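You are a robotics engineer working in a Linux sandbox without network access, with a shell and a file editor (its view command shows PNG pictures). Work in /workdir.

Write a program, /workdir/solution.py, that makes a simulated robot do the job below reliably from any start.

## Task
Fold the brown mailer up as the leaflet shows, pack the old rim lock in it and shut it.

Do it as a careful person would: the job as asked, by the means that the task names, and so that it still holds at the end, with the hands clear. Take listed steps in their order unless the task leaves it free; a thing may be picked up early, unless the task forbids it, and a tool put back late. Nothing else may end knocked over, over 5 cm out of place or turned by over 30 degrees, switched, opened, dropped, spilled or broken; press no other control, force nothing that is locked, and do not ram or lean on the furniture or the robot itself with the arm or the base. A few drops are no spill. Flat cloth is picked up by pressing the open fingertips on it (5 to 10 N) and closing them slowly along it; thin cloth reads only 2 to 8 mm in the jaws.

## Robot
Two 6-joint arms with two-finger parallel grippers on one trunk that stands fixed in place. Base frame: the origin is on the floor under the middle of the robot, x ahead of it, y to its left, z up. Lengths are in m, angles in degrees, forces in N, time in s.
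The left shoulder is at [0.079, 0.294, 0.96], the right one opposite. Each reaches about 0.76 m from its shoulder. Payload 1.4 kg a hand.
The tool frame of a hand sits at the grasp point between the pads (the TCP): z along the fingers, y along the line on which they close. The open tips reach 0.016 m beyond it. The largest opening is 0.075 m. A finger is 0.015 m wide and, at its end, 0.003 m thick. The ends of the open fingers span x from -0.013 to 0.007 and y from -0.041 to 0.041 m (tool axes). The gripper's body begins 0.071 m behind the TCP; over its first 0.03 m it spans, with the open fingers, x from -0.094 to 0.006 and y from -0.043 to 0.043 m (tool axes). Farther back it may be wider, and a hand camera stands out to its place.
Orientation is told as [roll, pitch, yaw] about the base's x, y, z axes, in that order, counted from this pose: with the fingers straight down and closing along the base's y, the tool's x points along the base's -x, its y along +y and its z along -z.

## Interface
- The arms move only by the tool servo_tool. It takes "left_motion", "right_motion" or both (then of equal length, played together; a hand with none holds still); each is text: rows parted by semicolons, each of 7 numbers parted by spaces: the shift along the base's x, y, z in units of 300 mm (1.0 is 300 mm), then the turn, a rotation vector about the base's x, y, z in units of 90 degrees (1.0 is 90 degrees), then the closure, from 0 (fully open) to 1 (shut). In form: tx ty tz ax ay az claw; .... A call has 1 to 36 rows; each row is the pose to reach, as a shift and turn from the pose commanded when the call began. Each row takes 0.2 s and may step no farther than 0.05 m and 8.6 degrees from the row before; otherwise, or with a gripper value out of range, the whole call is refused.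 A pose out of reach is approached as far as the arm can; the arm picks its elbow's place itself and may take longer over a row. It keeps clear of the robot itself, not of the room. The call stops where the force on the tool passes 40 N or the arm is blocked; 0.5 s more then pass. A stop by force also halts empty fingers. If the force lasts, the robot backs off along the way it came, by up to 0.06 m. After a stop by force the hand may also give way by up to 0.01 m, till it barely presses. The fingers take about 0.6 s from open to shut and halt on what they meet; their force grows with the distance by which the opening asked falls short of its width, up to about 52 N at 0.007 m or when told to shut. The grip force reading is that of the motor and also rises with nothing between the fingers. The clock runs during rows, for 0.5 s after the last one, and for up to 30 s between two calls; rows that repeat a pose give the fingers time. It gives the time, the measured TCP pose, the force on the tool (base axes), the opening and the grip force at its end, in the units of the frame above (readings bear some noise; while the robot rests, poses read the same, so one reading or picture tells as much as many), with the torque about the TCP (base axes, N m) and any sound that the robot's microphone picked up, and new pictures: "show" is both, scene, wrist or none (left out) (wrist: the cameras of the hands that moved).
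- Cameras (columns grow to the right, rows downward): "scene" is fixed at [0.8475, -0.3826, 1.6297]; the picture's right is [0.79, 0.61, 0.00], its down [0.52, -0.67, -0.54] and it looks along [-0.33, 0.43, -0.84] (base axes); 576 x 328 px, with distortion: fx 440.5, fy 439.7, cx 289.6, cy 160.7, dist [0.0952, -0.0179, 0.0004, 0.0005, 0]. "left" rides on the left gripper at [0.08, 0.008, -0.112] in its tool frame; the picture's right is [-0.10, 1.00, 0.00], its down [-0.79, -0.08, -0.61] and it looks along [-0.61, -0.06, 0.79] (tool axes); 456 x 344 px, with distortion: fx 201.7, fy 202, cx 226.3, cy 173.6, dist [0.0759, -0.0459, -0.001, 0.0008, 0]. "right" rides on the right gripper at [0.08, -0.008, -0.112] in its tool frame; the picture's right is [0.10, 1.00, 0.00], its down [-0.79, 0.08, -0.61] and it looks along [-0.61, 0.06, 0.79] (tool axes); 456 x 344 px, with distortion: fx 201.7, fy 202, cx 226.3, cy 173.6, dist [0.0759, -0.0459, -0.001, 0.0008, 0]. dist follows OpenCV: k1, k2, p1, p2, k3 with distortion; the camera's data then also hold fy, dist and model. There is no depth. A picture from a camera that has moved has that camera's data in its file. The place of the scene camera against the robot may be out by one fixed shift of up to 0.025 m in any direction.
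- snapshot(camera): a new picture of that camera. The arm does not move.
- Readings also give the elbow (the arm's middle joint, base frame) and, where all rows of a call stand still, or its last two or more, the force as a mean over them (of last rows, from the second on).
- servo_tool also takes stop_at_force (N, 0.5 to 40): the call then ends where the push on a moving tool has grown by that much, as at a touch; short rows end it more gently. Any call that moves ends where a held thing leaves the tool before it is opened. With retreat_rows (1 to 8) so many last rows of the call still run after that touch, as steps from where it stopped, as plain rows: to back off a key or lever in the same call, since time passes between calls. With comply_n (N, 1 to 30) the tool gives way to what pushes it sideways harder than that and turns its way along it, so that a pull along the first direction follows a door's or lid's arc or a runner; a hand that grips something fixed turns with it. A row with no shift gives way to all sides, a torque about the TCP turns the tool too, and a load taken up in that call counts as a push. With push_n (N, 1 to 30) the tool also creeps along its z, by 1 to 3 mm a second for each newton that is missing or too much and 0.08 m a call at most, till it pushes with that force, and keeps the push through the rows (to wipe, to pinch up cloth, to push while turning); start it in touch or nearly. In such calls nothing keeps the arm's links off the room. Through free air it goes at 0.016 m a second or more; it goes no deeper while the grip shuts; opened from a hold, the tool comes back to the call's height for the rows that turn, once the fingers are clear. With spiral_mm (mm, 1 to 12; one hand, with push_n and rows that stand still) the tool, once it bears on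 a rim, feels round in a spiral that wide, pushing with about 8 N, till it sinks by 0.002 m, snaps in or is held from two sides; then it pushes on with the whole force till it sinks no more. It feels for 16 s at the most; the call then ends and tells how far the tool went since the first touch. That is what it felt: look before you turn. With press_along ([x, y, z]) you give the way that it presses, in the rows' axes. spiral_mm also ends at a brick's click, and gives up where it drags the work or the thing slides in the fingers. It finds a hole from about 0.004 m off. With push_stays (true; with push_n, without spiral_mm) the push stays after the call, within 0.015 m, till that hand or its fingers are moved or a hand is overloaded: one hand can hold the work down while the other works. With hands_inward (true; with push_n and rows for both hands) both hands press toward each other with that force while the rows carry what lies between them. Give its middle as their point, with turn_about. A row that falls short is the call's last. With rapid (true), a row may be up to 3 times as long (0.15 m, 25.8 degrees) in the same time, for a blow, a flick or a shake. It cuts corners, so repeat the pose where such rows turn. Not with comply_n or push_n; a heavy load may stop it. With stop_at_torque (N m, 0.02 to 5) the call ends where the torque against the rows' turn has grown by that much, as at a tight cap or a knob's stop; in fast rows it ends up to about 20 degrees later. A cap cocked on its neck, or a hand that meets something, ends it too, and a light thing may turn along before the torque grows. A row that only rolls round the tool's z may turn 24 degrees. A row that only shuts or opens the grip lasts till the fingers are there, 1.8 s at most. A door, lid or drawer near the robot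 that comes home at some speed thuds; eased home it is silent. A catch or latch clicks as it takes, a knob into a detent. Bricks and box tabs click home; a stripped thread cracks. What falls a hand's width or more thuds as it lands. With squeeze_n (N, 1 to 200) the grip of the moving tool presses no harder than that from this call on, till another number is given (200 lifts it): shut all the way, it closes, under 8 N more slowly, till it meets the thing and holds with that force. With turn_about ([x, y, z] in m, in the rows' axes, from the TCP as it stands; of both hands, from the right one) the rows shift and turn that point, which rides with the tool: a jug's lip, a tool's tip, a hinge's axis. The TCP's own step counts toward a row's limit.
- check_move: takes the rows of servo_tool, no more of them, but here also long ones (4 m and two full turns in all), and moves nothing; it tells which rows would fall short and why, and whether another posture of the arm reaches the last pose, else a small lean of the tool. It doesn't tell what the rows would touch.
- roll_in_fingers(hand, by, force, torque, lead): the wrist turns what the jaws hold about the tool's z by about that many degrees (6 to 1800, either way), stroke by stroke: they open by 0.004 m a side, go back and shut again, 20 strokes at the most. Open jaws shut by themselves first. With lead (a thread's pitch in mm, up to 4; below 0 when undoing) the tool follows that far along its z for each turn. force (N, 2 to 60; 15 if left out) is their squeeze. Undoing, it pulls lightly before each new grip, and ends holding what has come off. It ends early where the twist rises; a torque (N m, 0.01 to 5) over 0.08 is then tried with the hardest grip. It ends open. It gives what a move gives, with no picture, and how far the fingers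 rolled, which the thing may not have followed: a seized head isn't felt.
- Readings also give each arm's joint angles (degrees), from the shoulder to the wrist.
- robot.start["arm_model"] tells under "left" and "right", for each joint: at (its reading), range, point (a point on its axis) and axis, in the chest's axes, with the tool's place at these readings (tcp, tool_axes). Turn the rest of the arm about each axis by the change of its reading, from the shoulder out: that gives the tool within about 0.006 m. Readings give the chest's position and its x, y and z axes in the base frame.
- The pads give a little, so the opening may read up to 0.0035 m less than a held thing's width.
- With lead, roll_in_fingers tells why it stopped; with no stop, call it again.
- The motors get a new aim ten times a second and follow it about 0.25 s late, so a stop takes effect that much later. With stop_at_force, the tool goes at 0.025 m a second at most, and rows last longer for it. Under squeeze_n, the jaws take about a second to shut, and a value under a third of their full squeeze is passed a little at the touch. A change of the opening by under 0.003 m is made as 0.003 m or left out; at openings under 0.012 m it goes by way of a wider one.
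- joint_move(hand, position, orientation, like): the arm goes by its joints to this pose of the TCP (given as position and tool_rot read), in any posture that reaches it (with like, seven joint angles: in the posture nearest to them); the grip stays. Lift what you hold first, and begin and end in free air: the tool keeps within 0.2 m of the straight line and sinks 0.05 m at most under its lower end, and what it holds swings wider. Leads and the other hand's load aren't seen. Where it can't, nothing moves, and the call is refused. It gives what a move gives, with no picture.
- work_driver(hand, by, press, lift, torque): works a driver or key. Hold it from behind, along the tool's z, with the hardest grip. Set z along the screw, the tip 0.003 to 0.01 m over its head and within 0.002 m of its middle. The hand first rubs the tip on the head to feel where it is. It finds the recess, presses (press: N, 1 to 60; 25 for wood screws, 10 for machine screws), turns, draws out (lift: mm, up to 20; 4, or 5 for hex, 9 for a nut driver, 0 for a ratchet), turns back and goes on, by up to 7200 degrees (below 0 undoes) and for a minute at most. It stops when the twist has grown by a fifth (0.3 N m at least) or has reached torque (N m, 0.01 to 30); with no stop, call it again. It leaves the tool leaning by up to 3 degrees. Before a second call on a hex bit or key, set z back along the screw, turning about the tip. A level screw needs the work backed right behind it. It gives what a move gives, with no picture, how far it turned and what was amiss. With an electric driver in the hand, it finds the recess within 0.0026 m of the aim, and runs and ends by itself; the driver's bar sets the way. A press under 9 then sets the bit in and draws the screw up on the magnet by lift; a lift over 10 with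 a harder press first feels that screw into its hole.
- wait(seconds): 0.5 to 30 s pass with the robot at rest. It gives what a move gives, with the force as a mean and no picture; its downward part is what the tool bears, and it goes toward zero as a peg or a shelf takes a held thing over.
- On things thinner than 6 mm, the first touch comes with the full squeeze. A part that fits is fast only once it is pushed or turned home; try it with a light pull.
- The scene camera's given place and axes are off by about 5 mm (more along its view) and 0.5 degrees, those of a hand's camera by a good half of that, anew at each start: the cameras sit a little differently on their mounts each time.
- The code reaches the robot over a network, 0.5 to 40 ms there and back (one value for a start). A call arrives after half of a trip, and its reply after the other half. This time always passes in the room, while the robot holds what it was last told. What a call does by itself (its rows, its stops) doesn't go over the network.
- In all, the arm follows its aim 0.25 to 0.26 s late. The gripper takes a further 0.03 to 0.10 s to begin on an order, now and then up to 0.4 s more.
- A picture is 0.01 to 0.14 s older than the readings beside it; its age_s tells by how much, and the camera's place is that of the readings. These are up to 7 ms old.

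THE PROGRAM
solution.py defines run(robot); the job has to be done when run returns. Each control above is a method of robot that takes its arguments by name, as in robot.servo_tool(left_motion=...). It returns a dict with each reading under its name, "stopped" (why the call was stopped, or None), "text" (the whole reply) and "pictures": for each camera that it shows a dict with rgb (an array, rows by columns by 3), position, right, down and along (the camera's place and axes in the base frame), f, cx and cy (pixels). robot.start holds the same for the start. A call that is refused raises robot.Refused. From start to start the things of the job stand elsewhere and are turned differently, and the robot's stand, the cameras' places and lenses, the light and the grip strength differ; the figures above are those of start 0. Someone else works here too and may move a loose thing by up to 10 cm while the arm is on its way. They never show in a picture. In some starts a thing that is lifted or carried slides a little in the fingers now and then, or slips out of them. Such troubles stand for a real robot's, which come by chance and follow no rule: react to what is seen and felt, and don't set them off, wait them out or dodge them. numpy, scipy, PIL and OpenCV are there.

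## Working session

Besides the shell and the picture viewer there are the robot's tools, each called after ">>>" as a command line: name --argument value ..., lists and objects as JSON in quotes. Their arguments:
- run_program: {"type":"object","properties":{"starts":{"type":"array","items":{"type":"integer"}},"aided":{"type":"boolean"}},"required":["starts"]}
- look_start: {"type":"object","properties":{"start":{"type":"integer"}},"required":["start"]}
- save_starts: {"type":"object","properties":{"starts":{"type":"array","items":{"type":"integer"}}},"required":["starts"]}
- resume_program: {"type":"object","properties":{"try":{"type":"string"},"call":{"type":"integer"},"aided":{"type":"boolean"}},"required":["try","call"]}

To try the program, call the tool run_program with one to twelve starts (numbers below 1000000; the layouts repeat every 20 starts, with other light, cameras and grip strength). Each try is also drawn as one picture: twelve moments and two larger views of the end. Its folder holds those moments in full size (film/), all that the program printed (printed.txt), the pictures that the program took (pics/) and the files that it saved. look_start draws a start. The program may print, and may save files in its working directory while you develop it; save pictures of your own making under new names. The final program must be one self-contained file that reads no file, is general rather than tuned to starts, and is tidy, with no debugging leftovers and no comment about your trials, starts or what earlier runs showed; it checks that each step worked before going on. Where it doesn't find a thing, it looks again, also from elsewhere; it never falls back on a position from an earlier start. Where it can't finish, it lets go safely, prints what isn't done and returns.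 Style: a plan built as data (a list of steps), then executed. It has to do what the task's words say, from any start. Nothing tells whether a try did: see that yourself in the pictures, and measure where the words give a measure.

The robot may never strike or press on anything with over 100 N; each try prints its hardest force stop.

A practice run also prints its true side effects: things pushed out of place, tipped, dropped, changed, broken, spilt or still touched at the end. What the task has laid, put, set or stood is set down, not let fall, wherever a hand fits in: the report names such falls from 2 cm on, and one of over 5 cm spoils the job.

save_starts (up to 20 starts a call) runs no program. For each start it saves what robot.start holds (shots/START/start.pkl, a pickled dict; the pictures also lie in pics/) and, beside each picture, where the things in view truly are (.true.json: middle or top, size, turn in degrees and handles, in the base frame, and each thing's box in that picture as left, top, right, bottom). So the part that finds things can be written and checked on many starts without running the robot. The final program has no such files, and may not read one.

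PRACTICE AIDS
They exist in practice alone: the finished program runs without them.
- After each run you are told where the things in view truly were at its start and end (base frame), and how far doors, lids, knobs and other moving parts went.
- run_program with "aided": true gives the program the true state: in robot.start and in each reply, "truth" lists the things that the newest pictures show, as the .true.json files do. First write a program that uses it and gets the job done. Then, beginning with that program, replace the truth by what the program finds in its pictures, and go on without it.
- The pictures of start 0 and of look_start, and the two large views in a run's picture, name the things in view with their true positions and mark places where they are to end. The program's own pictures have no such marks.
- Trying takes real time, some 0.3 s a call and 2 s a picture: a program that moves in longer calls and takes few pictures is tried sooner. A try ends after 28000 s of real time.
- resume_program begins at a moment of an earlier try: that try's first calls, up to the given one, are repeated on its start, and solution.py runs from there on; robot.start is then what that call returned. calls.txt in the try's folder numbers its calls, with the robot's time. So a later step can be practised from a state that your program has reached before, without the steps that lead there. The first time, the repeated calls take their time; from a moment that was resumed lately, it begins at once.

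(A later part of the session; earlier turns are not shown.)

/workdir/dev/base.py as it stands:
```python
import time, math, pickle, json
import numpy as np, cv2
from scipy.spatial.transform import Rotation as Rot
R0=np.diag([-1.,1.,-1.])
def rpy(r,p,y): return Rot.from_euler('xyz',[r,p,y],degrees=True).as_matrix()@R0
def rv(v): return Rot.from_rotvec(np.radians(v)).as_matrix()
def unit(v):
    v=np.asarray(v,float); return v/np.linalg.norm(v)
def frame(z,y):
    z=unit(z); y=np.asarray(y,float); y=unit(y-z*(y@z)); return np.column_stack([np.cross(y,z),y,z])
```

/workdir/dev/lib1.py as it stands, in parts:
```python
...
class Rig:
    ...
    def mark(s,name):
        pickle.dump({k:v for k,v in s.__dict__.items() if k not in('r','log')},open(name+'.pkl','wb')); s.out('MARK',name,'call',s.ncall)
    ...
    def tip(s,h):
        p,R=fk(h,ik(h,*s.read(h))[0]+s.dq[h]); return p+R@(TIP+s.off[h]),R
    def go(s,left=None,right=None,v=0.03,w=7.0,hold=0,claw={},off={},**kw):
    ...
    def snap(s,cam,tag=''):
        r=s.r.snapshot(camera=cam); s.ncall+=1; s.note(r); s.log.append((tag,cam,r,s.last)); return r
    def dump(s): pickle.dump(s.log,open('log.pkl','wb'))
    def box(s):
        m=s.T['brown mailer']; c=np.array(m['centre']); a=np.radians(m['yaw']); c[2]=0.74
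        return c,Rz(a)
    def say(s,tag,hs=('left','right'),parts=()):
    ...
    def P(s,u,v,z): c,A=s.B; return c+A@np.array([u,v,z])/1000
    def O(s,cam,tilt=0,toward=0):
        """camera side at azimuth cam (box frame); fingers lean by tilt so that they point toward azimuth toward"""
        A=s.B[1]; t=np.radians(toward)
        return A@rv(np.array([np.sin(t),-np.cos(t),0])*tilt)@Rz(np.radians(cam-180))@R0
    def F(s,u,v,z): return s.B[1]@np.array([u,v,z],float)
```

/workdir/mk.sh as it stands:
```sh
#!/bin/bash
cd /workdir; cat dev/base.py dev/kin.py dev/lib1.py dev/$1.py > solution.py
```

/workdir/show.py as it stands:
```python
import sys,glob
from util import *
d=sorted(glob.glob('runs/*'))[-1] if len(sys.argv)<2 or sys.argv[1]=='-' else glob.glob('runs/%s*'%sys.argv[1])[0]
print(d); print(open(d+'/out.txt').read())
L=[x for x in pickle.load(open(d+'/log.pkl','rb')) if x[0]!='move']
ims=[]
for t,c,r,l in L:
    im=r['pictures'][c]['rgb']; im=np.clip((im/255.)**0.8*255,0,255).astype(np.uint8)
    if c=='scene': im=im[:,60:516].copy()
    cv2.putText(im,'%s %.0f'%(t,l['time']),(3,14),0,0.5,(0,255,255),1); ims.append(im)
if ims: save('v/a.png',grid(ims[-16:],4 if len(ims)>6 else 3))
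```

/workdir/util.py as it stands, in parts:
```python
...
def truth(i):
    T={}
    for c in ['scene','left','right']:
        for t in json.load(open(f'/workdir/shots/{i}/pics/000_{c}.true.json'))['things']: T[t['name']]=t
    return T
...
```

```bash
cd /workdir; cat > dev/e5.py <<'EOF'
def ang(g,k):
    return g.T[k]['now']
def run(robot):
    g=Rig(robot); g.B=g.box(); P,O,F=g.P,g.O,g.F
    try:
        Rl=O(170,25,-90); Rr=O(180,8,90); U=25
        g.go(left=(P(U,40,100),Rl),right=(P(U,-80,100),Rr),claw={'left':1,'right':0})
        g.go(left=(P(U,38,20),Rl),right=(P(U,-108,20),Rr),off={'right':[0,-0.0375*np.sign(Rr[:,1]@g.B[1][:,1]),0]}); g.say('above')
        g.go(left=[(P(U,38,2),Rl),(P(U,38,2),Rl,F(0,0,-18))],v=0.008); g.say('hold'); g.snap('right','a')
        def arc(a,f,ft,r=46,R=Rr):
            c,s=np.cos(np.radians(a)),np.sin(np.radians(a)); return P(U,-49.5-r*c,r*s),R,F(0,f*c+ft*s,-f*s+ft*c)
        f=12
        g.go(right=[(P(U,-104,-1),Rr),(P(U,-102,-1),Rr,F(0,0,-2))],v=0.005); g.say('down',['right'])
        g.go(right=[(P(U,-96,-1),Rr,F(0,4,-2))],v=0.005); g.say('in',['right'])
        g.go(right=[(P(U,-96,-1),Rr,F(0,f,-2))],left=(P(U,38,2),Rl,F(0,-f+2,-18)),v=0.005); g.say('in'); g.mark('m1')
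        for a,ft in ((0,0),(2,1),(4,2),(6,2),(9,2),(12,2),(16,2),(20,2),(25,2),(30,2)):
            g.go(right=arc(a,f,ft,R=Rr),v=0.003); g.say('arc%d %d'%(a,ft),['right'])
            if np.linalg.norm(g.tip('right')[0]-g.aim['right'][0])>0.02: break
        g.snap('right','a')
        g.mark('m2')
    finally: g.dump()
EOF
./mk.sh e5
```

```text
(no output)
```

>>> run_program --starts '[3]' --aided true

```text
start 3: the program ran to its end; ended at 11 s after 9 calls; force stops 0; side effects: none; picture: runs/011_start3/film.png
truly, at the start (base frame, m): brown mailer middle [0.392, -0.008, 0.741], turned -16.0 degrees; old rim lock middle [0.588, -0.172, 0.75], turned 35.0 degrees; brown mailer inside top [0.393, -0.004, 0.743], turned -16.0 degrees; brown mailer front wall middle [0.373, -0.078, 0.741], turned to 0.0 degrees (shut 90.0, open 0.0); brown mailer left back ear middle [0.31, 0.09, 0.741], turned to 0.0 degrees (shut 90.0, open 0.0); brown mailer left inner wall middle [0.232, 0.037, 0.741], turned to 0.0 degrees (shut 90.0, open 0.0); brown mailer left wall top middle [0.258, 0.03, 0.741], turned to -0.0 degrees (shut 90.0, open 0.0); brown mailer left outer wall middle [0.284, 0.023, 0.741], turned to -0.0 degrees (shut 90.0, open 0.0); brown mailer left front ear middle [0.271, -0.048, 0.741], turned to -0.0 degrees (shut 90.0, open 0.0); brown mailer right front ear middle [0.475, -0.106, 0.741], turned to -0.0 degrees (shut 90.0, open 0.0); brown mailer left lid wing middle [0.341, 0.159, 0.741], turned to 0.0 degrees (shut 90.0, open 0.0); brown mailer back wall middle [0.412, 0.063, 0.741], turned to -0.0 degrees (shut 90.0, open 0.0); brown mailer lid middle [0.432, 0.132, 0.741], turned to -0.0 degrees (shut 90.0, open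 0.0); brown mailer right outer wall middle [0.501, -0.038, 0.741], turned to -0.0 degrees (shut 90.0, open 0.0); brown mailer right wall top middle [0.527, -0.045, 0.741], turned to 0.0 degrees (shut 90.0, open 0.0); brown mailer tuck flap middle [0.45, 0.198, 0.741], turned to -0.0 degrees (shut 90.0, open 0.0)
truly, at the end (base frame, m): brown mailer middle [0.406, 0.04, 0.742], turned -11.0 degrees; old rim lock middle [0.588, -0.172, 0.75], turned 35.0 degrees; brown mailer inside top [0.407, 0.043, 0.743], turned -11.0 degrees; brown mailer front wall middle [0.392, -0.032, 0.742], turned to -0.0 degrees (shut 90.0, open 0.0); brown mailer right front ear middle [0.496, -0.052, 0.742], turned to 0.1 degrees (shut 90.0, open 0.0); brown mailer right outer wall middle [0.516, 0.017, 0.742], turned to 0.0 degrees (shut 90.0, open 0.0); brown mailer back wall middle [0.42, 0.112, 0.742], turned to -0.0 degrees (shut 90.0, open 0.0); brown mailer right back ear middle [0.524, 0.089, 0.742], turned to 0.1 degrees (shut 90.0, open 0.0); brown mailer right wall top middle [0.543, 0.012, 0.742], turned to -0.0 degrees (shut 90.0, open 0.0); brown mailer right inner wall middle [0.569, 0.007, 0.742], turned to 0.0 degrees (shut 90.0, open 0.0); brown mailer left front ear middle [0.288, -0.01, 0.742], turned to 0.0 degrees (shut 90.0, open 0.0); brown mailer left outer wall middle [0.296, 0.062, 0.742], turned to 0.0 degrees (shut 90.0, open 0.0); brown mailer lid middle [0.434, 0.182, 0.742], turned to 0.0 degrees (shut 90.0, open 0.0); brown mailer left back ear middle [0.316, 0.131, 0.742], turned to 0.1 degrees (shut 90.0, open 0.0); brown mailer right lid wing middle [0.527, 0.165, 0.742], turned to 0.0 degrees (shut 90.0, open 0.0); brown mailer left wall top middle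 [0.269, 0.067, 0.742], turned to -0.0 degrees (shut 90.0, open 0.0)
truly, parts that move: brown mailer front wall turns from 90 (shut) to 0 (open) degrees: 0 at the start, 0 to 0 on the way, -0 at the end; brown mailer left back ear turns from 90 (shut) to 0 (open) degrees: 0 at the start, 0 to 0.1 on the way, 0.1 at the end; brown mailer left inner wall turns from 90 (shut) to 0 (open) degrees: 0 at the start, 0 to 0 on the way, 0 at the end; brown mailer left wall top turns from 90 (shut) to 0 (open) degrees: -0 at the start, -0 to -0 on the way, -0 at the end; brown mailer left outer wall turns from 90 (shut) to 0 (open) degrees: -0 at the start, -0 to -0 on the way, 0 at the end; brown mailer left front ear turns from 90 (shut) to 0 (open) degrees: -0 at the start, -0 to -0 on the way, 0 at the end; brown mailer right front ear turns from 90 (shut) to 0 (open) degrees: -0 at the start, -0 to 0.1 on the way, 0.1 at the end; brown mailer left lid wing turns from 90 (shut) to 0 (open) degrees: 0 at the start, 0 to 0 on the way, 0 at the end
```

```bash
cd /workdir; python3 show.py
```

```text
runs/011_start3
above t=3.3 box[0, 0, 1] -16.0/0 |l [23.9, 37.2, 20.6] e[-1.1, -0.8, 0.6] F[-0.1, 0.6, 1.2] |r [23.4, -107.8, 19.9] e[-1.6, 0.2, -0.1] F[0.2, -0.1, 0.5] 
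hold t=5.5 box[0, 0, 1] -16.0/0 |l [23.6, 40.2, -0.5] e[-1.4, 2.2, -2.5] F[-0.1, 0.1, -17.0] |r [23.2, -107.8, 19.8] e[-1.8, 0.2, -0.2] F[0.2, -0.2, 0.7] 
down t=7.2 box[0, 0, 1] -16.0/0 |r [22.4, -104.8, -0.7] e[-2.6, -2.8, 0.3] F[0.2, 0.2, -2.1] 
in t=8.2 box[0, 0, 1] -16.0/0 |r [23.2, -95.1, -0.5] e[-1.8, 0.9, 0.5] F[0.4, 3.7, -2.9] 
STOPPED stopped in row 3 (left hand): the arm was blocked (hand on something outside); the commanded pose is now the measured one
in t=9.3 box[0, 0, 2] -16.0/0 |l [20.6, 35.8, 5.1] e[0.0, 0.0, 0.0] F[0.0, 0.8, 1.2] |r [22.5, -100.5, 0.2] e[0.0, 0.0, 0.0] F[0.3, -0.0, 0.1] 
MARK m1 call 7
arc0 0 t=10.7 box[0, 50, 2] -11.0/0 |r [30.3, -39.7, 5.0] e[5.3, 55.8, 5.0] F[1.0, 2.4, 1.6] 
MARK m2 call 9
```

```bash
cd /workdir; ls; ls dev; cat mk.sh; cat dev/base.py dev/kin.py
```

```text
avg.npy
cal3.pkl
dev
k.py
mk.sh
pics
poses.pkl
runs
shots
show.py
solution.py
start0
t1.py
t2.py
t3.py
t4.py
t5.py
t6.py
util.py
v
base.py
e1.py
e2.py
e3.py
e4.py
e5.py
kin.py
lib0.py
lib1.py
#!/bin/bash
cd /workdir; cat dev/base.py dev/kin.py dev/lib1.py dev/$1.py > solution.py
import time, math, pickle, json
import numpy as np, cv2
from scipy.spatial.transform import Rotation as Rot
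R0=np.diag([-1.,1.,-1.])
def rpy(r,p,y): return Rot.from_euler('xyz',[r,p,y],degrees=True).as_matrix()@R0
def rv(v): return Rot.from_rotvec(np.radians(v)).as_matrix()
def unit(v):
    v=np.asarray(v,float); return v/np.linalg.norm(v)
def frame(z,y):
    z=unit(z); y=np.asarray(y,float); y=unit(y-z*(y@z)); return np.column_stack([np.cross(y,z),y,z])
SIDE={'left':1,'right':-1}
QLIM=np.array([[-148,173],[-88,118],[2,175],[-88,88],[2,178],[-118,118]],float)
def Rz(a): c,s=math.cos(a),math.sin(a); return np.array([[c,-s,0],[s,c,0],[0,0,1.]])
def Ry(a): c,s=math.cos(a),math.sin(a); return np.array([[c,0,s],[0,1.,0],[-s,0,c]])
def Rx(a): c,s=math.cos(a),math.sin(a); return np.array([[1.,0,0],[0,c,-s],[0,s,c]])
L1,L2,L3,A2=0.2639,0.2523,0.074,math.radians(13.77)
WR=np.array([-0.0442,0,-0.1662])
def chain(h,q):
    s=SIDE[h]; q=np.radians(q); A=Rz(-s*q[0]); b=np.array([0.06,0.3*s,0.96])
    p2=b+A@[0.02,0,0]; p3=p2+A@Ry(q[1])@[0,0,L1]; p4=p3+A@Ry(q[1]+q[2]-A2)@[0,0,L2]
    B=A@Ry(q[1]+q[2]+q[3]); W=p4+B@[0,0,L3]
    C=B@Rx(-s*(q[4]-np.pi/2)); R=C@Rz(-s*q[5])
    return W-R@WR,R,np.array([b,p2,p3,p4,W,W]),np.array([[0,0,-s],A[:,1],A[:,1],A[:,1],-s*B[:,0],-s*C[:,2]])
def fk(h,q): return chain(h,q)[:2]
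def ik(h,p,R):
    s=SIDE[h]; W=p+R@WR-[0.06,0.3*s,0.96]; az=math.atan2(W[1],W[0]); M=Rz(-az)@R
    pit=math.atan2(M[0,2],M[2,2])%(2*np.pi); N=Ry(-pit)@M
    a5=math.atan2(-N[1,2],N[2,2]); K=Rx(-a5)@N; a6=math.atan2(K[1,0],K[0,0])
    r=math.hypot(W[0],W[1])-0.02-L3*math.sin(pit); z=W[2]-L3*math.cos(pit); d=math.hypot(r,z)
    c=(d*d-L1*L1-L2*L2)/(2*L1*L2); e=math.acos(max(-1,min(1,c)))
    q2=math.atan2(r,z)-math.atan2(L2*math.sin(e),L1+L2*math.cos(e)); q3=e+A2
    return np.degrees([-s*az,q2,q3,pit-q2-q3,np.pi/2-s*a5,-s*a6]),L1+L2-d
def joints(r,h): return np.delete(np.array(r[h+'_joint angles'],float),2)
```

```bash
cd /workdir; cat dev/lib1.py; cat dev/e5.py; cat show.py; cat util.py
```

```text
TIP=np.array([0.0005,0,0.0155])
KP=np.array([80,80,80,10,10,10.]); FRIC=np.array([0.25,0.7,0.43,0.4,0.4,0.35])
class Rig:
    def __init__(s,robot,state=None):
        s.r=robot; s.last=robot.start; s.log=[]; s.ncall=0; s.T={}
        s.cmd={h:s.read(h) for h in SIDE}; s.claw={h:0. for h in SIDE}
        s.dq={'left':np.array([-0.15,-0.07,0.31,0.34,1.18,-2.29]),'right':np.array([0.45,-0.09,0.5,-0.48,1.61,-2.25])}
        s.fr={h:np.zeros(6) for h in SIDE}; s.dirn={h:np.zeros(6) for h in SIDE}
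        s.off={h:np.zeros(3) for h in SIDE}; s.bias={h:np.zeros(6) for h in SIDE}
        s.aim={h:(*s.tip(h),np.zeros(3)) for h in SIDE}
        if state: s.__dict__.update(pickle.load(open(state,'rb')))
        s.note(s.last)
    def mark(s,name):
        pickle.dump({k:v for k,v in s.__dict__.items() if k not in('r','log')},open(name+'.pkl','wb')); s.out('MARK',name,'call',s.ncall)
    def out(s,*a): print(*a,file=open('out.txt','a'))
    def note(s,r):
        for t in r.get('truth',[]): s.T[t['name'].replace('brown mailer ','')]=t
    def read(s,h): return np.array(s.last[h+'_position'],float),rpy(*s.last[h+'_tool_rot'])
    def tip(s,h):
        p,R=fk(h,ik(h,*s.read(h))[0]+s.dq[h]); return p+R@(TIP+s.off[h]),R
    def go(s,left=None,right=None,v=0.03,w=7.0,hold=0,claw={},off={},**kw):
        paths={}
        for h,t in (('left',left),('right',right)):
            if t is None: continue
            if isinstance(t,tuple): t=[t]
            if h in off:
                p,R,F=s.aim[h]; o=np.array(off[h],float); s.aim[h]=(p+R@(o-s.off[h]),R,F); s.off[h]=o
            paths[h]=[s.aim[h]]+[(np.array(x[0],float),x[1],np.array(x[2],float) if len(x)>2 else np.zeros(3)) for x in t]
        nseg=max(len(p) for p in paths.values())-1
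        rows={h:[] for h in paths}
        for k in range(nseg):
            n=1
            for h,P in paths.items():
                (p0,Ra,F0),(p1,Rb,F1)=P[min(k,len(P)-1)],P[min(k+1,len(P)-1)]
                n=max(n,math.ceil(np.linalg.norm(p1-p0)/v),math.ceil(np.degrees(Rot.from_matrix(Rb@Ra.T).magnitude())/w+np.linalg.norm(F1-F0)/4))
            for h,P in paths.items():
                (p0,Ra,F0),(p1,Rb,F1)=P[min(k,len(P)-1)],P[min(k+1,len(P)-1)]
                d=Rot.from_matrix(Rb@Ra.T).as_rotvec()
                rows[h]+=[(p0+(p1-p0)*i/n,Rot.from_rotvec(d*i/n).as_matrix()@Ra,F0+(F1-F0)*i/n) for i in range(1,n+1)]
        for h in rows:
            rows[h]+=[rows[h][-1]]*hold; s.claw[h]=claw.get(h,s.claw[h]); o=TIP+s.off[h]
            p,R,F=s.aim[h]; q0=ik(h,p-R@o,R)[0]; s.aim[h]=rows[h][-1]; out=[]
            for p,R,F in rows[h]:
                q,sl=ik(h,p-R@o,R)
                if sl<0 or np.any(q<QLIM[:,0]) or np.any(q>QLIM[:,1]): s.out('REACH',h,np.round(q),sl)
                s.dirn[h]=np.clip(s.dirn[h]+(q-q0)/0.2,-1,1); q0=q
                _,_,pts,ax=chain(h,q); tau=np.cross(ax,p-pts)@F
                out.append(fk(h,q-s.dq[h]+FRIC*s.dirn[h]+s.bias[h]+np.degrees(tau/KP)))
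            rows[h]=out
        N=len(next(iter(rows.values())))
        for a in range(0,N,36):
            args=dict(kw)
            if a+36<N: args.pop('show',None)
            for h in rows:
                p0,Ra=s.cmd[h]
                args[h+'_motion']=';'.join(' '.join('%.6f'%x for x in [*((p-p0)/0.3),*(Rot.from_matrix(R@Ra.T).as_rotvec()/(np.pi/2)),s.claw[h]]) for p,R in rows[h][a:a+36])
                s.cmd[h]=rows[h][a:a+36][-1]
            s.last=s.r.servo_tool(**args); s.ncall+=1; s.note(s.last)
            s.log.append(('move',list(rows),dict(s.cmd),s.last,dict(s.dirn),dict(s.aim)))
            if s.last['stopped']:
                s.out('STOPPED',s.last['stopped'])
                for h in rows: s.cmd[h]=s.read(h); s.aim[h]=(*s.tip(h),np.zeros(3))
                break
        return s.last
    def force(s,h):
        q=ik(h,*s.read(h))[0]; tau=np.radians(ik(h,*s.cmd[h])[0]-q-FRIC*s.dirn[h]-s.bias[h])*KP
        _,_,pts,ax=chain(h,q+s.dq[h]); J=np.cross(ax,s.tip(h)[0]-pts); W=1/(np.radians(FRIC)*KP)
        return np.linalg.lstsq(J*W[:,None],tau*W,rcond=None)[0]
    def snap(s,cam,tag=''):
        r=s.r.snapshot(camera=cam); s.ncall+=1; s.note(r); s.log.append((tag,cam,r,s.last)); return r
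    def dump(s): pickle.dump(s.log,open('log.pkl','wb'))
    def box(s):
        m=s.T['brown mailer']; c=np.array(m['centre']); a=np.radians(m['yaw']); c[2]=0.74
        return c,Rz(a)
    def say(s,tag,hs=('left','right'),parts=()):
        c,A=s.B; m=s.T['brown mailer']
        out='%s t=%.1f box%s %s/%s'%(tag,s.last['time'],np.round(A.T@(m['centre']-c)*1000).astype(int).tolist(),m['yaw'],m['tilt'])
        for h in hs:
            p,R=s.tip(h); pa,Ra,_=s.aim[h]
            out+=' |%s %s e%s F%s'%(h[0],np.round(A.T@(p-c)*1000,1).tolist(),np.round(A.T@(p-pa)*1000,1).tolist(),np.round(A.T@s.force(h),1).tolist())
        now={t['name'].replace('brown mailer ',''):t for t in s.last.get('truth',[])}
        out+=' '+' '.join('%s=%.0f'%(''.join(w[0] for w in k.split()),t['now']) for k,t in now.items() if abs(t.get('now',0))>=1)
        for line in s.last['text'].split('\n'):
            if 'sound' in line or 'click' in line or 'hear' in line: out+=' '+line
        s.out(out)
    def P(s,u,v,z): c,A=s.B; return c+A@np.array([u,v,z])/1000
    def O(s,cam,tilt=0,toward=0):
        """camera side at azimuth cam (box frame); fingers lean by tilt so that they point toward azimuth toward"""
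        A=s.B[1]; t=np.radians(toward)
        return A@rv(np.array([np.sin(t),-np.cos(t),0])*tilt)@Rz(np.radians(cam-180))@R0
    def F(s,u,v,z): return s.B[1]@np.array([u,v,z],float)
def ang(g,k):
    return g.T[k]['now']
def run(robot):
    g=Rig(robot); g.B=g.box(); P,O,F=g.P,g.O,g.F
    try:
        Rl=O(170,25,-90); Rr=O(180,8,90); U=25
        g.go(left=(P(U,40,100),Rl),right=(P(U,-80,100),Rr),claw={'left':1,'right':0})
        g.go(left=(P(U,38,20),Rl),right=(P(U,-108,20),Rr),off={'right':[0,-0.0375*np.sign(Rr[:,1]@g.B[1][:,1]),0]}); g.say('above')
        g.go(left=[(P(U,38,2),Rl),(P(U,38,2),Rl,F(0,0,-18))],v=0.008); g.say('hold'); g.snap('right','a')
        def arc(a,f,ft,r=46,R=Rr):
            c,s=np.cos(np.radians(a)),np.sin(np.radians(a)); return P(U,-49.5-r*c,r*s),R,F(0,f*c+ft*s,-f*s+ft*c)
        f=12
        g.go(right=[(P(U,-104,-1),Rr),(P(U,-102,-1),Rr,F(0,0,-2))],v=0.005); g.say('down',['right'])
        g.go(right=[(P(U,-96,-1),Rr,F(0,4,-2))],v=0.005); g.say('in',['right'])
        g.go(right=[(P(U,-96,-1),Rr,F(0,f,-2))],left=(P(U,38,2),Rl,F(0,-f+2,-18)),v=0.005); g.say('in'); g.mark('m1')
        for a,ft in ((0,0),(2,1),(4,2),(6,2),(9,2),(12,2),(16,2),(20,2),(25,2),(30,2)):
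            g.go(right=arc(a,f,ft,R=Rr),v=0.003); g.say('arc%d %d'%(a,ft),['right'])
            if np.linalg.norm(g.tip('right')[0]-g.aim['right'][0])>0.02: break
        g.snap('right','a')
        g.mark('m2')
    finally: g.dump()
import sys,glob
from util import *
d=sorted(glob.glob('runs/*'))[-1] if len(sys.argv)<2 or sys.argv[1]=='-' else glob.glob('runs/%s*'%sys.argv[1])[0]
print(d); print(open(d+'/out.txt').read())
L=[x for x in pickle.load(open(d+'/log.pkl','rb')) if x[0]!='move']
ims=[]
for t,c,r,l in L:
    im=r['pictures'][c]['rgb']; im=np.clip((im/255.)**0.8*255,0,255).astype(np.uint8)
    if c=='scene': im=im[:,60:516].copy()
    cv2.putText(im,'%s %.0f'%(t,l['time']),(3,14),0,0.5,(0,255,255),1); ims.append(im)
if ims: save('v/a.png',grid(ims[-16:],4 if len(ims)>6 else 3))
import numpy as np, cv2, pickle, json
def project(cam,P):
    P=np.asarray(P,float); d=P-np.asarray(cam['position'])
    x=d@np.asarray(cam['right']); y=d@np.asarray(cam['down']); z=d@np.asarray(cam['along'])
    zz=np.where(z>1e-4,z,np.nan); x=x/zz;y=y/zz
    k1,k2,p1,p2,k3=cam['dist']; r2=x*x+y*y; r2c=np.minimum(r2,2.2)
    g=1+k1*r2c+k2*r2c**2+k3*r2c**3
    xd=x*g+2*p1*x*y+p2*(r2+2*x*x); yd=y*g+p1*(r2+2*y*y)+2*p2*x*y
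    return np.stack([cam['f']*xd+cam['cx'],cam['fy']*yd+cam['cy']],-1)
def top(cam,x0,x1,y0,y1,res,z=0.741):
    xs=np.arange(x1,x0,-res); ys=np.arange(y1,y0,-res)
    X,Y=np.meshgrid(xs,ys,indexing='ij'); uv=project(cam,np.stack([X,Y,np.full_like(X,z)],-1))
    uv=np.nan_to_num(uv,nan=-10).astype(np.float32)
    return cv2.remap(cam['rgb'],uv[...,0],uv[...,1],cv2.INTER_LINEAR)
def truth(i):
    T={}
    for c in ['scene','left','right']:
        for t in json.load(open(f'/workdir/shots/{i}/pics/000_{c}.true.json'))['things']: T[t['name']]=t
    return T
def start(i): return pickle.load(open(f'/workdir/shots/{i}/start.pkl','rb'))
def save(p,im): cv2.imwrite(p,np.ascontiguousarray(im[...,::-1]) if im.ndim==3 else im)
def grid(ims,n):
    h=max(i.shape[0] for i in ims); w=max(i.shape[1] for i in ims)
    M=np.zeros((h*((len(ims)+n-1)//n),w*n,3),np.uint8)
    for k,i in enumerate(ims):
        if i.ndim==2: i=np.dstack([i]*3)
        M[k//n*h:k//n*h+i.shape[0],k%n*w:k%n*w+i.shape[1]]=i
    return M
def boxtop(cam,c,yaw,u0=-0.22,u1=0.22,v0=-0.13,v1=0.26,res=0.0005,z=0.743):
    a=np.radians(yaw); U,V=np.meshgrid(np.arange(u0,u1,res),np.arange(v1,v0,-res))
    P=np.stack([c[0]+U*np.cos(a)-V*np.sin(a),c[1]+U*np.sin(a)+V*np.cos(a),np.full_like(U,z)],-1)
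    uv=np.nan_to_num(project(cam,P),nan=-10).astype(np.float32)
    return cv2.remap(cam['rgb'],uv[...,0],uv[...,1],cv2.INTER_CUBIC)
```

View /workdir/start0/pics/000_scene.png

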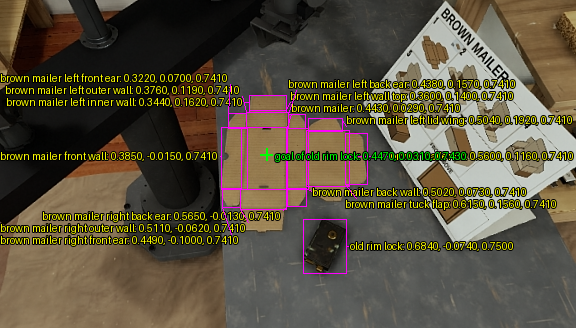

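```bash
cd /workdir; python3 -c "
from util import *
for i in range(20):
    T=truth(i); m=T['brown mailer']; l=T['old rim lock']; k=[t for n,t in T.items() if 'leaflet' in n or 'sheet' in n]
    print(i,m['centre'][:2],m['yaw'],'lock',l['centre'][:2],l['yaw'],[(x['centre'][:2],x['yaw']) for x in k])
print(json.dumps(truth(3)['brown mailer right outer wall']))
print(list(truth(3)))
"
cat > dev/e6.py <<'E'
def run(robot):
    g=Rig(robot); g.B=g.box(); P,O,F=g.P,g.O,g.F
    try:
        Rl=O(180,20,0); Rr=O(-90,8,180); V=-25
        g.go(left=(P(20,0,100),Rl),right=(P(170,V,100),Rr),claw={'left':1,'right':0})
        g.go(left=(P(20,0,20),Rl),right=(P(200,V,20),Rr),off={'right':[0,0.0375*np.sign(Rr[:,1]@g.B[1][:,0]),0]}); g.say('above')
        g.go(left=[(P(20,0,2),Rl),(P(20,0,2),Rl,F(0,0,-14))],v=0.008); g.say('hold'); g.snap('right','a')
        def arc(a,f,ft,r=101,R=Rr):
            c,s=np.cos(np.radians(a)),np.sin(np.radians(a)); return P(88.2+r*c,V,r*s),R,F(-f*c-ft*s,0,-f*s+ft*c)
        f=4
        g.go(right=[(P(197,V,-1),Rr),(P(195,V,-1),Rr,F(0,0,-2))],v=0.005); g.say('down',['right'])
        g.go(right=[(P(189,V,-1),Rr,F(-f,0,-2))],v=0.005); g.say('in',['right']); g.mark('m1')
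        for a,ft in ((0,0),(2,0.5),(4,1),(6,1),(9,1),(12,1),(16,1),(20,1),(25,1),(30,1)):
            g.go(right=arc(a,f,ft,R=Rr),v=0.003); g.say('arc%d %d'%(a,ft),['right'])
            if np.linalg.norm(g.tip('right')[0]-g.aim['right'][0])>0.02: break
        g.snap('right','a')
        g.go(right=(P(215,V,50),Rr),v=0.01,hold=3); g.say('off'); g.snap('scene','a')
        g.mark('m2')
    finally: g.dump()
E
./mk.sh e6
```

```text
0 [0.443, 0.029] -53.0 lock [0.684, -0.074] -79.0 []
1 [0.336, 0.317] -9.0 lock [0.599, 0.351] -3.0 []
2 [0.259, 0.288] -19.0 lock [0.532, 0.282] 160.0 [([0.258, 0.642], -6.0)]
3 [0.392, -0.008] -16.0 lock [0.588, -0.172] 35.0 []
4 [0.292, 0.089] -10.0 lock [0.548, -0.125] 168.0 []
5 [0.281, 0.072] -9.0 lock [0.527, -0.156] -155.0 []
6 [0.44, 0.062] -20.0 lock [0.625, -0.109] -138.0 []
7 [0.365, 0.064] -69.0 lock [0.539, -0.122] -48.0 [([0.474, 0.394], -31.0)]
8 [0.247, 0.28] -25.0 lock [0.545, 0.376] -109.0 []
9 [0.371, 0.319] 46.0 lock [0.599, 0.306] 164.0 []
10 [0.361, 0.056] -31.0 lock [0.535, -0.128] 63.0 []
11 [0.407, 0.002] -49.0 lock [0.64, -0.132] 96.0 []
12 [0.264, 0.129] -11.0 lock [0.513, -0.032] -102.0 [([0.506, 0.391], -33.0)]
13 [0.495, 0.178] -104.0 lock [0.537, -0.188] -57.0 []
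14 [0.35, 0.228] -24.0 lock [0.609, -0.003] -24.0 []
15 [0.252, 0.246] -14.0 lock [0.59, 0.274] -154.0 []
16 [0.291, 0.155] -48.0 lock [0.563, 0.015] 61.0 []
17 [0.337, 0.133] -30.0 lock [0.524, 0.013] -128.0 []
18 [0.322, 0.023] -73.0 lock [0.569, -0.189] -48.0 []
19 [0.311, 0.024] -44.0 lock [0.607, -0.176] 1.0 []
{"name": "brown mailer right outer wall", "centre": [0.501, -0.038, 0.741], "moves": "turns", "axis": [-0.27, -0.96, 0.0], "pivot": [0.477, -0.031, 0.741], "now": -0.0, "shut_open": [90.0, 0.0], "box": [273, 167, 328, 189]}
['brown mailer', 'old rim lock', 'brown mailer inside', 'brown mailer front wall', 'brown mailer left back ear', 'brown mailer left inner wall', 'brown mailer left wall top', 'brown mailer left outer wall', 'brown mailer left front ear', 'brown mailer right front ear', 'brown mailer left lid wing', 'brown mailer back wall', 'brown mailer lid', 'brown mailer right outer wall', 'brown mailer right wall top', 'brown mailer tuck flap']
```

>>> run_program --starts '[3]' --aided true

```text
start 3: the program ran to its end; ended at 12 s after 10 calls; force stops 0; side effects: lock mailer is still touched; picture: runs/012_start3/film.png
truly, at the start (base frame, m): brown mailer middle [0.392, -0.008, 0.741], turned -16.0 degrees; old rim lock middle [0.588, -0.172, 0.75], turned 35.0 degrees; brown mailer inside top [0.393, -0.004, 0.743], turned -16.0 degrees; brown mailer front wall middle [0.373, -0.078, 0.741], turned to 0.0 degrees (shut 90.0, open 0.0); brown mailer left back ear middle [0.31, 0.09, 0.741], turned to 0.0 degrees (shut 90.0, open 0.0); brown mailer left inner wall middle [0.232, 0.037, 0.741], turned to 0.0 degrees (shut 90.0, open 0.0); brown mailer left wall top middle [0.258, 0.03, 0.741], turned to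 -0.0 degrees (shut 90.0, open 0.0); brown mailer left outer wall middle [0.284, 0.023, 0.741], turned to -0.0 degrees (shut 90.0, open 0.0); brown mailer left front ear middle [0.271, -0.048, 0.741], turned to -0.0 degrees (shut 90.0, open 0.0); brown mailer right front ear middle [0.475, -0.106, 0.741], turned to -0.0 degrees (shut 90.0, open 0.0); brown mailer left lid wing middle [0.341, 0.159, 0.741], turned to 0.0 degrees (shut 90.0, open 0.0); brown mailer back wall middle [0.412, 0.063, 0.741], turned to -0.0 degrees (shut 90.0, open 0.0); brown mailer lid middle [0.432, 0.132, 0.741], turned to -0.0 degrees (shut 90.0, open 0.0); brown mailer right outer wall middle [0.501, -0.038, 0.741], turned to -0.0 degrees (shut 90.0, open 0.0); brown mailer right wall top middle [0.527, -0.045, 0.741], turned to 0.0 degrees (shut 90.0, open 0.0); brown mailer tuck flap middle [0.45, 0.198, 0.741], turned to -0.0 degrees (shut 90.0, open 0.0)
truly, at the end (base frame, m): brown mailer middle [0.392, -0.008, 0.741], turned -16.0 degrees; old rim lock middle [0.588, -0.172, 0.75], turned 35.0 degrees; brown mailer inside top [0.393, -0.004, 0.743], turned -16.0 degrees; brown mailer left outer wall middle [0.284, 0.023, 0.741], turned to 0.0 degrees (shut 90.0, open 0.0); brown mailer left back ear middle [0.31, 0.091, 0.742], turned to 0.0 degrees (shut 90.0, open 0.0); brown mailer back wall middle [0.412, 0.063, 0.741], turned to 0.0 degrees (shut 90.0, open 0.0); brown mailer left wall top middle [0.258, 0.03, 0.742], turned to -0.0 degrees (shut 90.0, open 0.0); brown mailer right front ear middle [0.475, -0.106, 0.742], turned to -0.0 degrees (shut 90.0, open 0.0); brown mailer left inner wall middle [0.232, 0.037, 0.742], turned to -0.0 degrees (shut 90.0, open 0.0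); brown mailer left front ear middle [0.271, -0.048, 0.742], turned to 0.0 degrees (shut 90.0, open 0.0); brown mailer left lid wing middle [0.341, 0.159, 0.741], turned to 0.0 degrees (shut 90.0, open 0.0); brown mailer front wall middle [0.373, -0.078, 0.742], turned to 0.0 degrees (shut 90.0, open 0.0); brown mailer lid middle [0.432, 0.133, 0.741], turned to -0.0 degrees (shut 90.0, open 0.0); brown mailer right outer wall middle [0.501, -0.038, 0.742], turned to 0.0 degrees (shut 90.0, open 0.0); brown mailer right wall top middle [0.527, -0.045, 0.742], turned to -0.0 degrees (shut 90.0, open 0.0); brown mailer right inner wall middle [0.553, -0.052, 0.742], turned to -0.0 degrees (shut 90.0, open 0.0)
truly, parts that move: brown mailer front wall turns from 90 (shut) to 0 (open) degrees: 0 at the start, 0 to 0 on the way, 0 at the end; brown mailer left back ear turns from 90 (shut) to 0 (open) degrees: 0 at the start, 0 to 0 on the way, 0 at the end; brown mailer left inner wall turns from 90 (shut) to 0 (open) degrees: 0 at the start, 0 to 0 on the way, -0 at the end; brown mailer left wall top turns from 90 (shut) to 0 (open) degrees: -0 at the start, -0 to -0 on the way, -0 at the end; brown mailer left outer wall turns from 90 (shut) to 0 (open) degrees: -0 at the start, -0 to -0 on the way, 0 at the end; brown mailer left front ear turns from 90 (shut) to 0 (open) degrees: -0 at the start, -0 to -0 on the way, 0 at the end; brown mailer right front ear turns from 90 (shut) to 0 (open) degrees: -0 at the start, -0 to -0 on the way, -0 at the end; brown mailer left lid wing turns from 90 (shut) to 0 (open) degrees: 0 at the start, 0 to 0 on the way, 0 at the end
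```

```bash
cd /workdir; python3 show.py
```

```text
runs/012_start3
REACH right [ 24.  72.  14.  98.  86. -30.] -0.010383883906697422
REACH right [ 25.  74.  14.  97.  85. -36.] -0.03058714869198287
REACH right [ 26.  75.  14.  96.  85. -42.] -0.050999401872229844
REACH right [ 26.  77.  14.  95.  85. -48.] -0.0715597499970515
REACH right [ 26.  79.  14.  93.  85. -48.] -0.06465258126517559
REACH right [ 26.  82.  14.  91.  85. -48.] -0.058753544444784644
REACH right [ 27.  84.  14.  88.  85. -48.] -0.053893932201725336
above t=3.3 box[0, 0, 1] -16.0/0 |l [-30.0, 17.1, 59.2] e[-50.0, 17.1, 39.2] F[6.1, -0.7, -2.6] |r [149.1, -94.6, 64.6] e[-50.9, -69.6, 44.6] F[-1.8, 4.7, 29.3] 
hold t=5.5 box[0, 0, 1] -16.0/0 |l [-64.9, 33.7, 3.8] e[-84.9, 33.7, 1.8] F[3.9, -0.1, 1.4] |r [148.9, -94.7, 64.4] e[-51.1, -69.7, 44.4] F[-1.8, 4.7, 29.5] 
REACH right [ 27.  85.  14.  88.  85. -48.] -0.05303181312919092
REACH right [ 27.  85.  14.  87.  85. -48.] -0.052200037940902
REACH right [ 27.  85.  14.  87.  85. -48.] -0.051398739996283416
REACH right [ 27.  86.  14.  86.  85. -48.] -0.050628048506986434
REACH right [ 27.  86.  14.  86.  85. -48.] -0.04988808843782533
REACH right [ 27.  86.  14.  86.  85. -47.] -0.04840829741606223
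down t=7.2 box[0, 0, 1] -16.0/0 |r [143.9, -94.8, 36.8] e[-51.1, -69.8, 37.8] F[-1.7, 5.5, 33.8] 
REACH right [ 27.  86.  14.  86.  85. -47.] -0.04619443723590955
REACH right [ 27.  86.  14.  86.  85. -47.] -0.04398763976212605
in t=8.4 box[0, 0, 1] -16.0/0 |r [111.7, -94.6, 31.0] e[-77.3, -69.6, 32.0] F[1.7, 7.6, 37.3] 
MARK m1 call 6
REACH right [ 27.  86.  14.  86.  85. -47.] -0.04420282636093964
arc0 0 t=9.2 box[0, 0, 1] -16.0/0 |r [114.0, -93.5, 35.1] e[-75.2, -68.5, 35.1] F[2.0, 7.3, 36.0] 
REACH right [ 27.  85.  14.  87.  85. -47.] -0.04800281729732925
REACH right [ 27.  84.  14.  88.  85. -48.] -0.05193156586682779
REACH right [ 26.  84.  14.  89.  85. -48.] -0.055986430013614696
REACH right [ 26.  83.  14.  89.  85. -48.] -0.0601647579225012
REACH right [ 26.  82.  14.  90.  85. -48.] -0.06446389405896635
REACH right [ 26.  81.  14.  91.  85. -49.] -0.06888118484596595
REACH right [ 26.  81.  14.  91.  85. -49.] -0.06888118484596595
REACH right [ 26.  81.  14.  91.  85. -49.] -0.06888118484596595
REACH right [ 26.  81.  14.  91.  85. -49.] -0.06888118484596595
off t=11.6 box[0, 0, 1] -16.0/0 |l [-64.5, 34.1, 3.9] e[-84.5, 34.1, 1.9] F[3.9, -0.1, 1.3] |r [151.5, -105.5, 87.6] e[-63.5, -80.5, 37.6] F[0.1, 4.8, 23.4] 
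MARK m2 call 10
```

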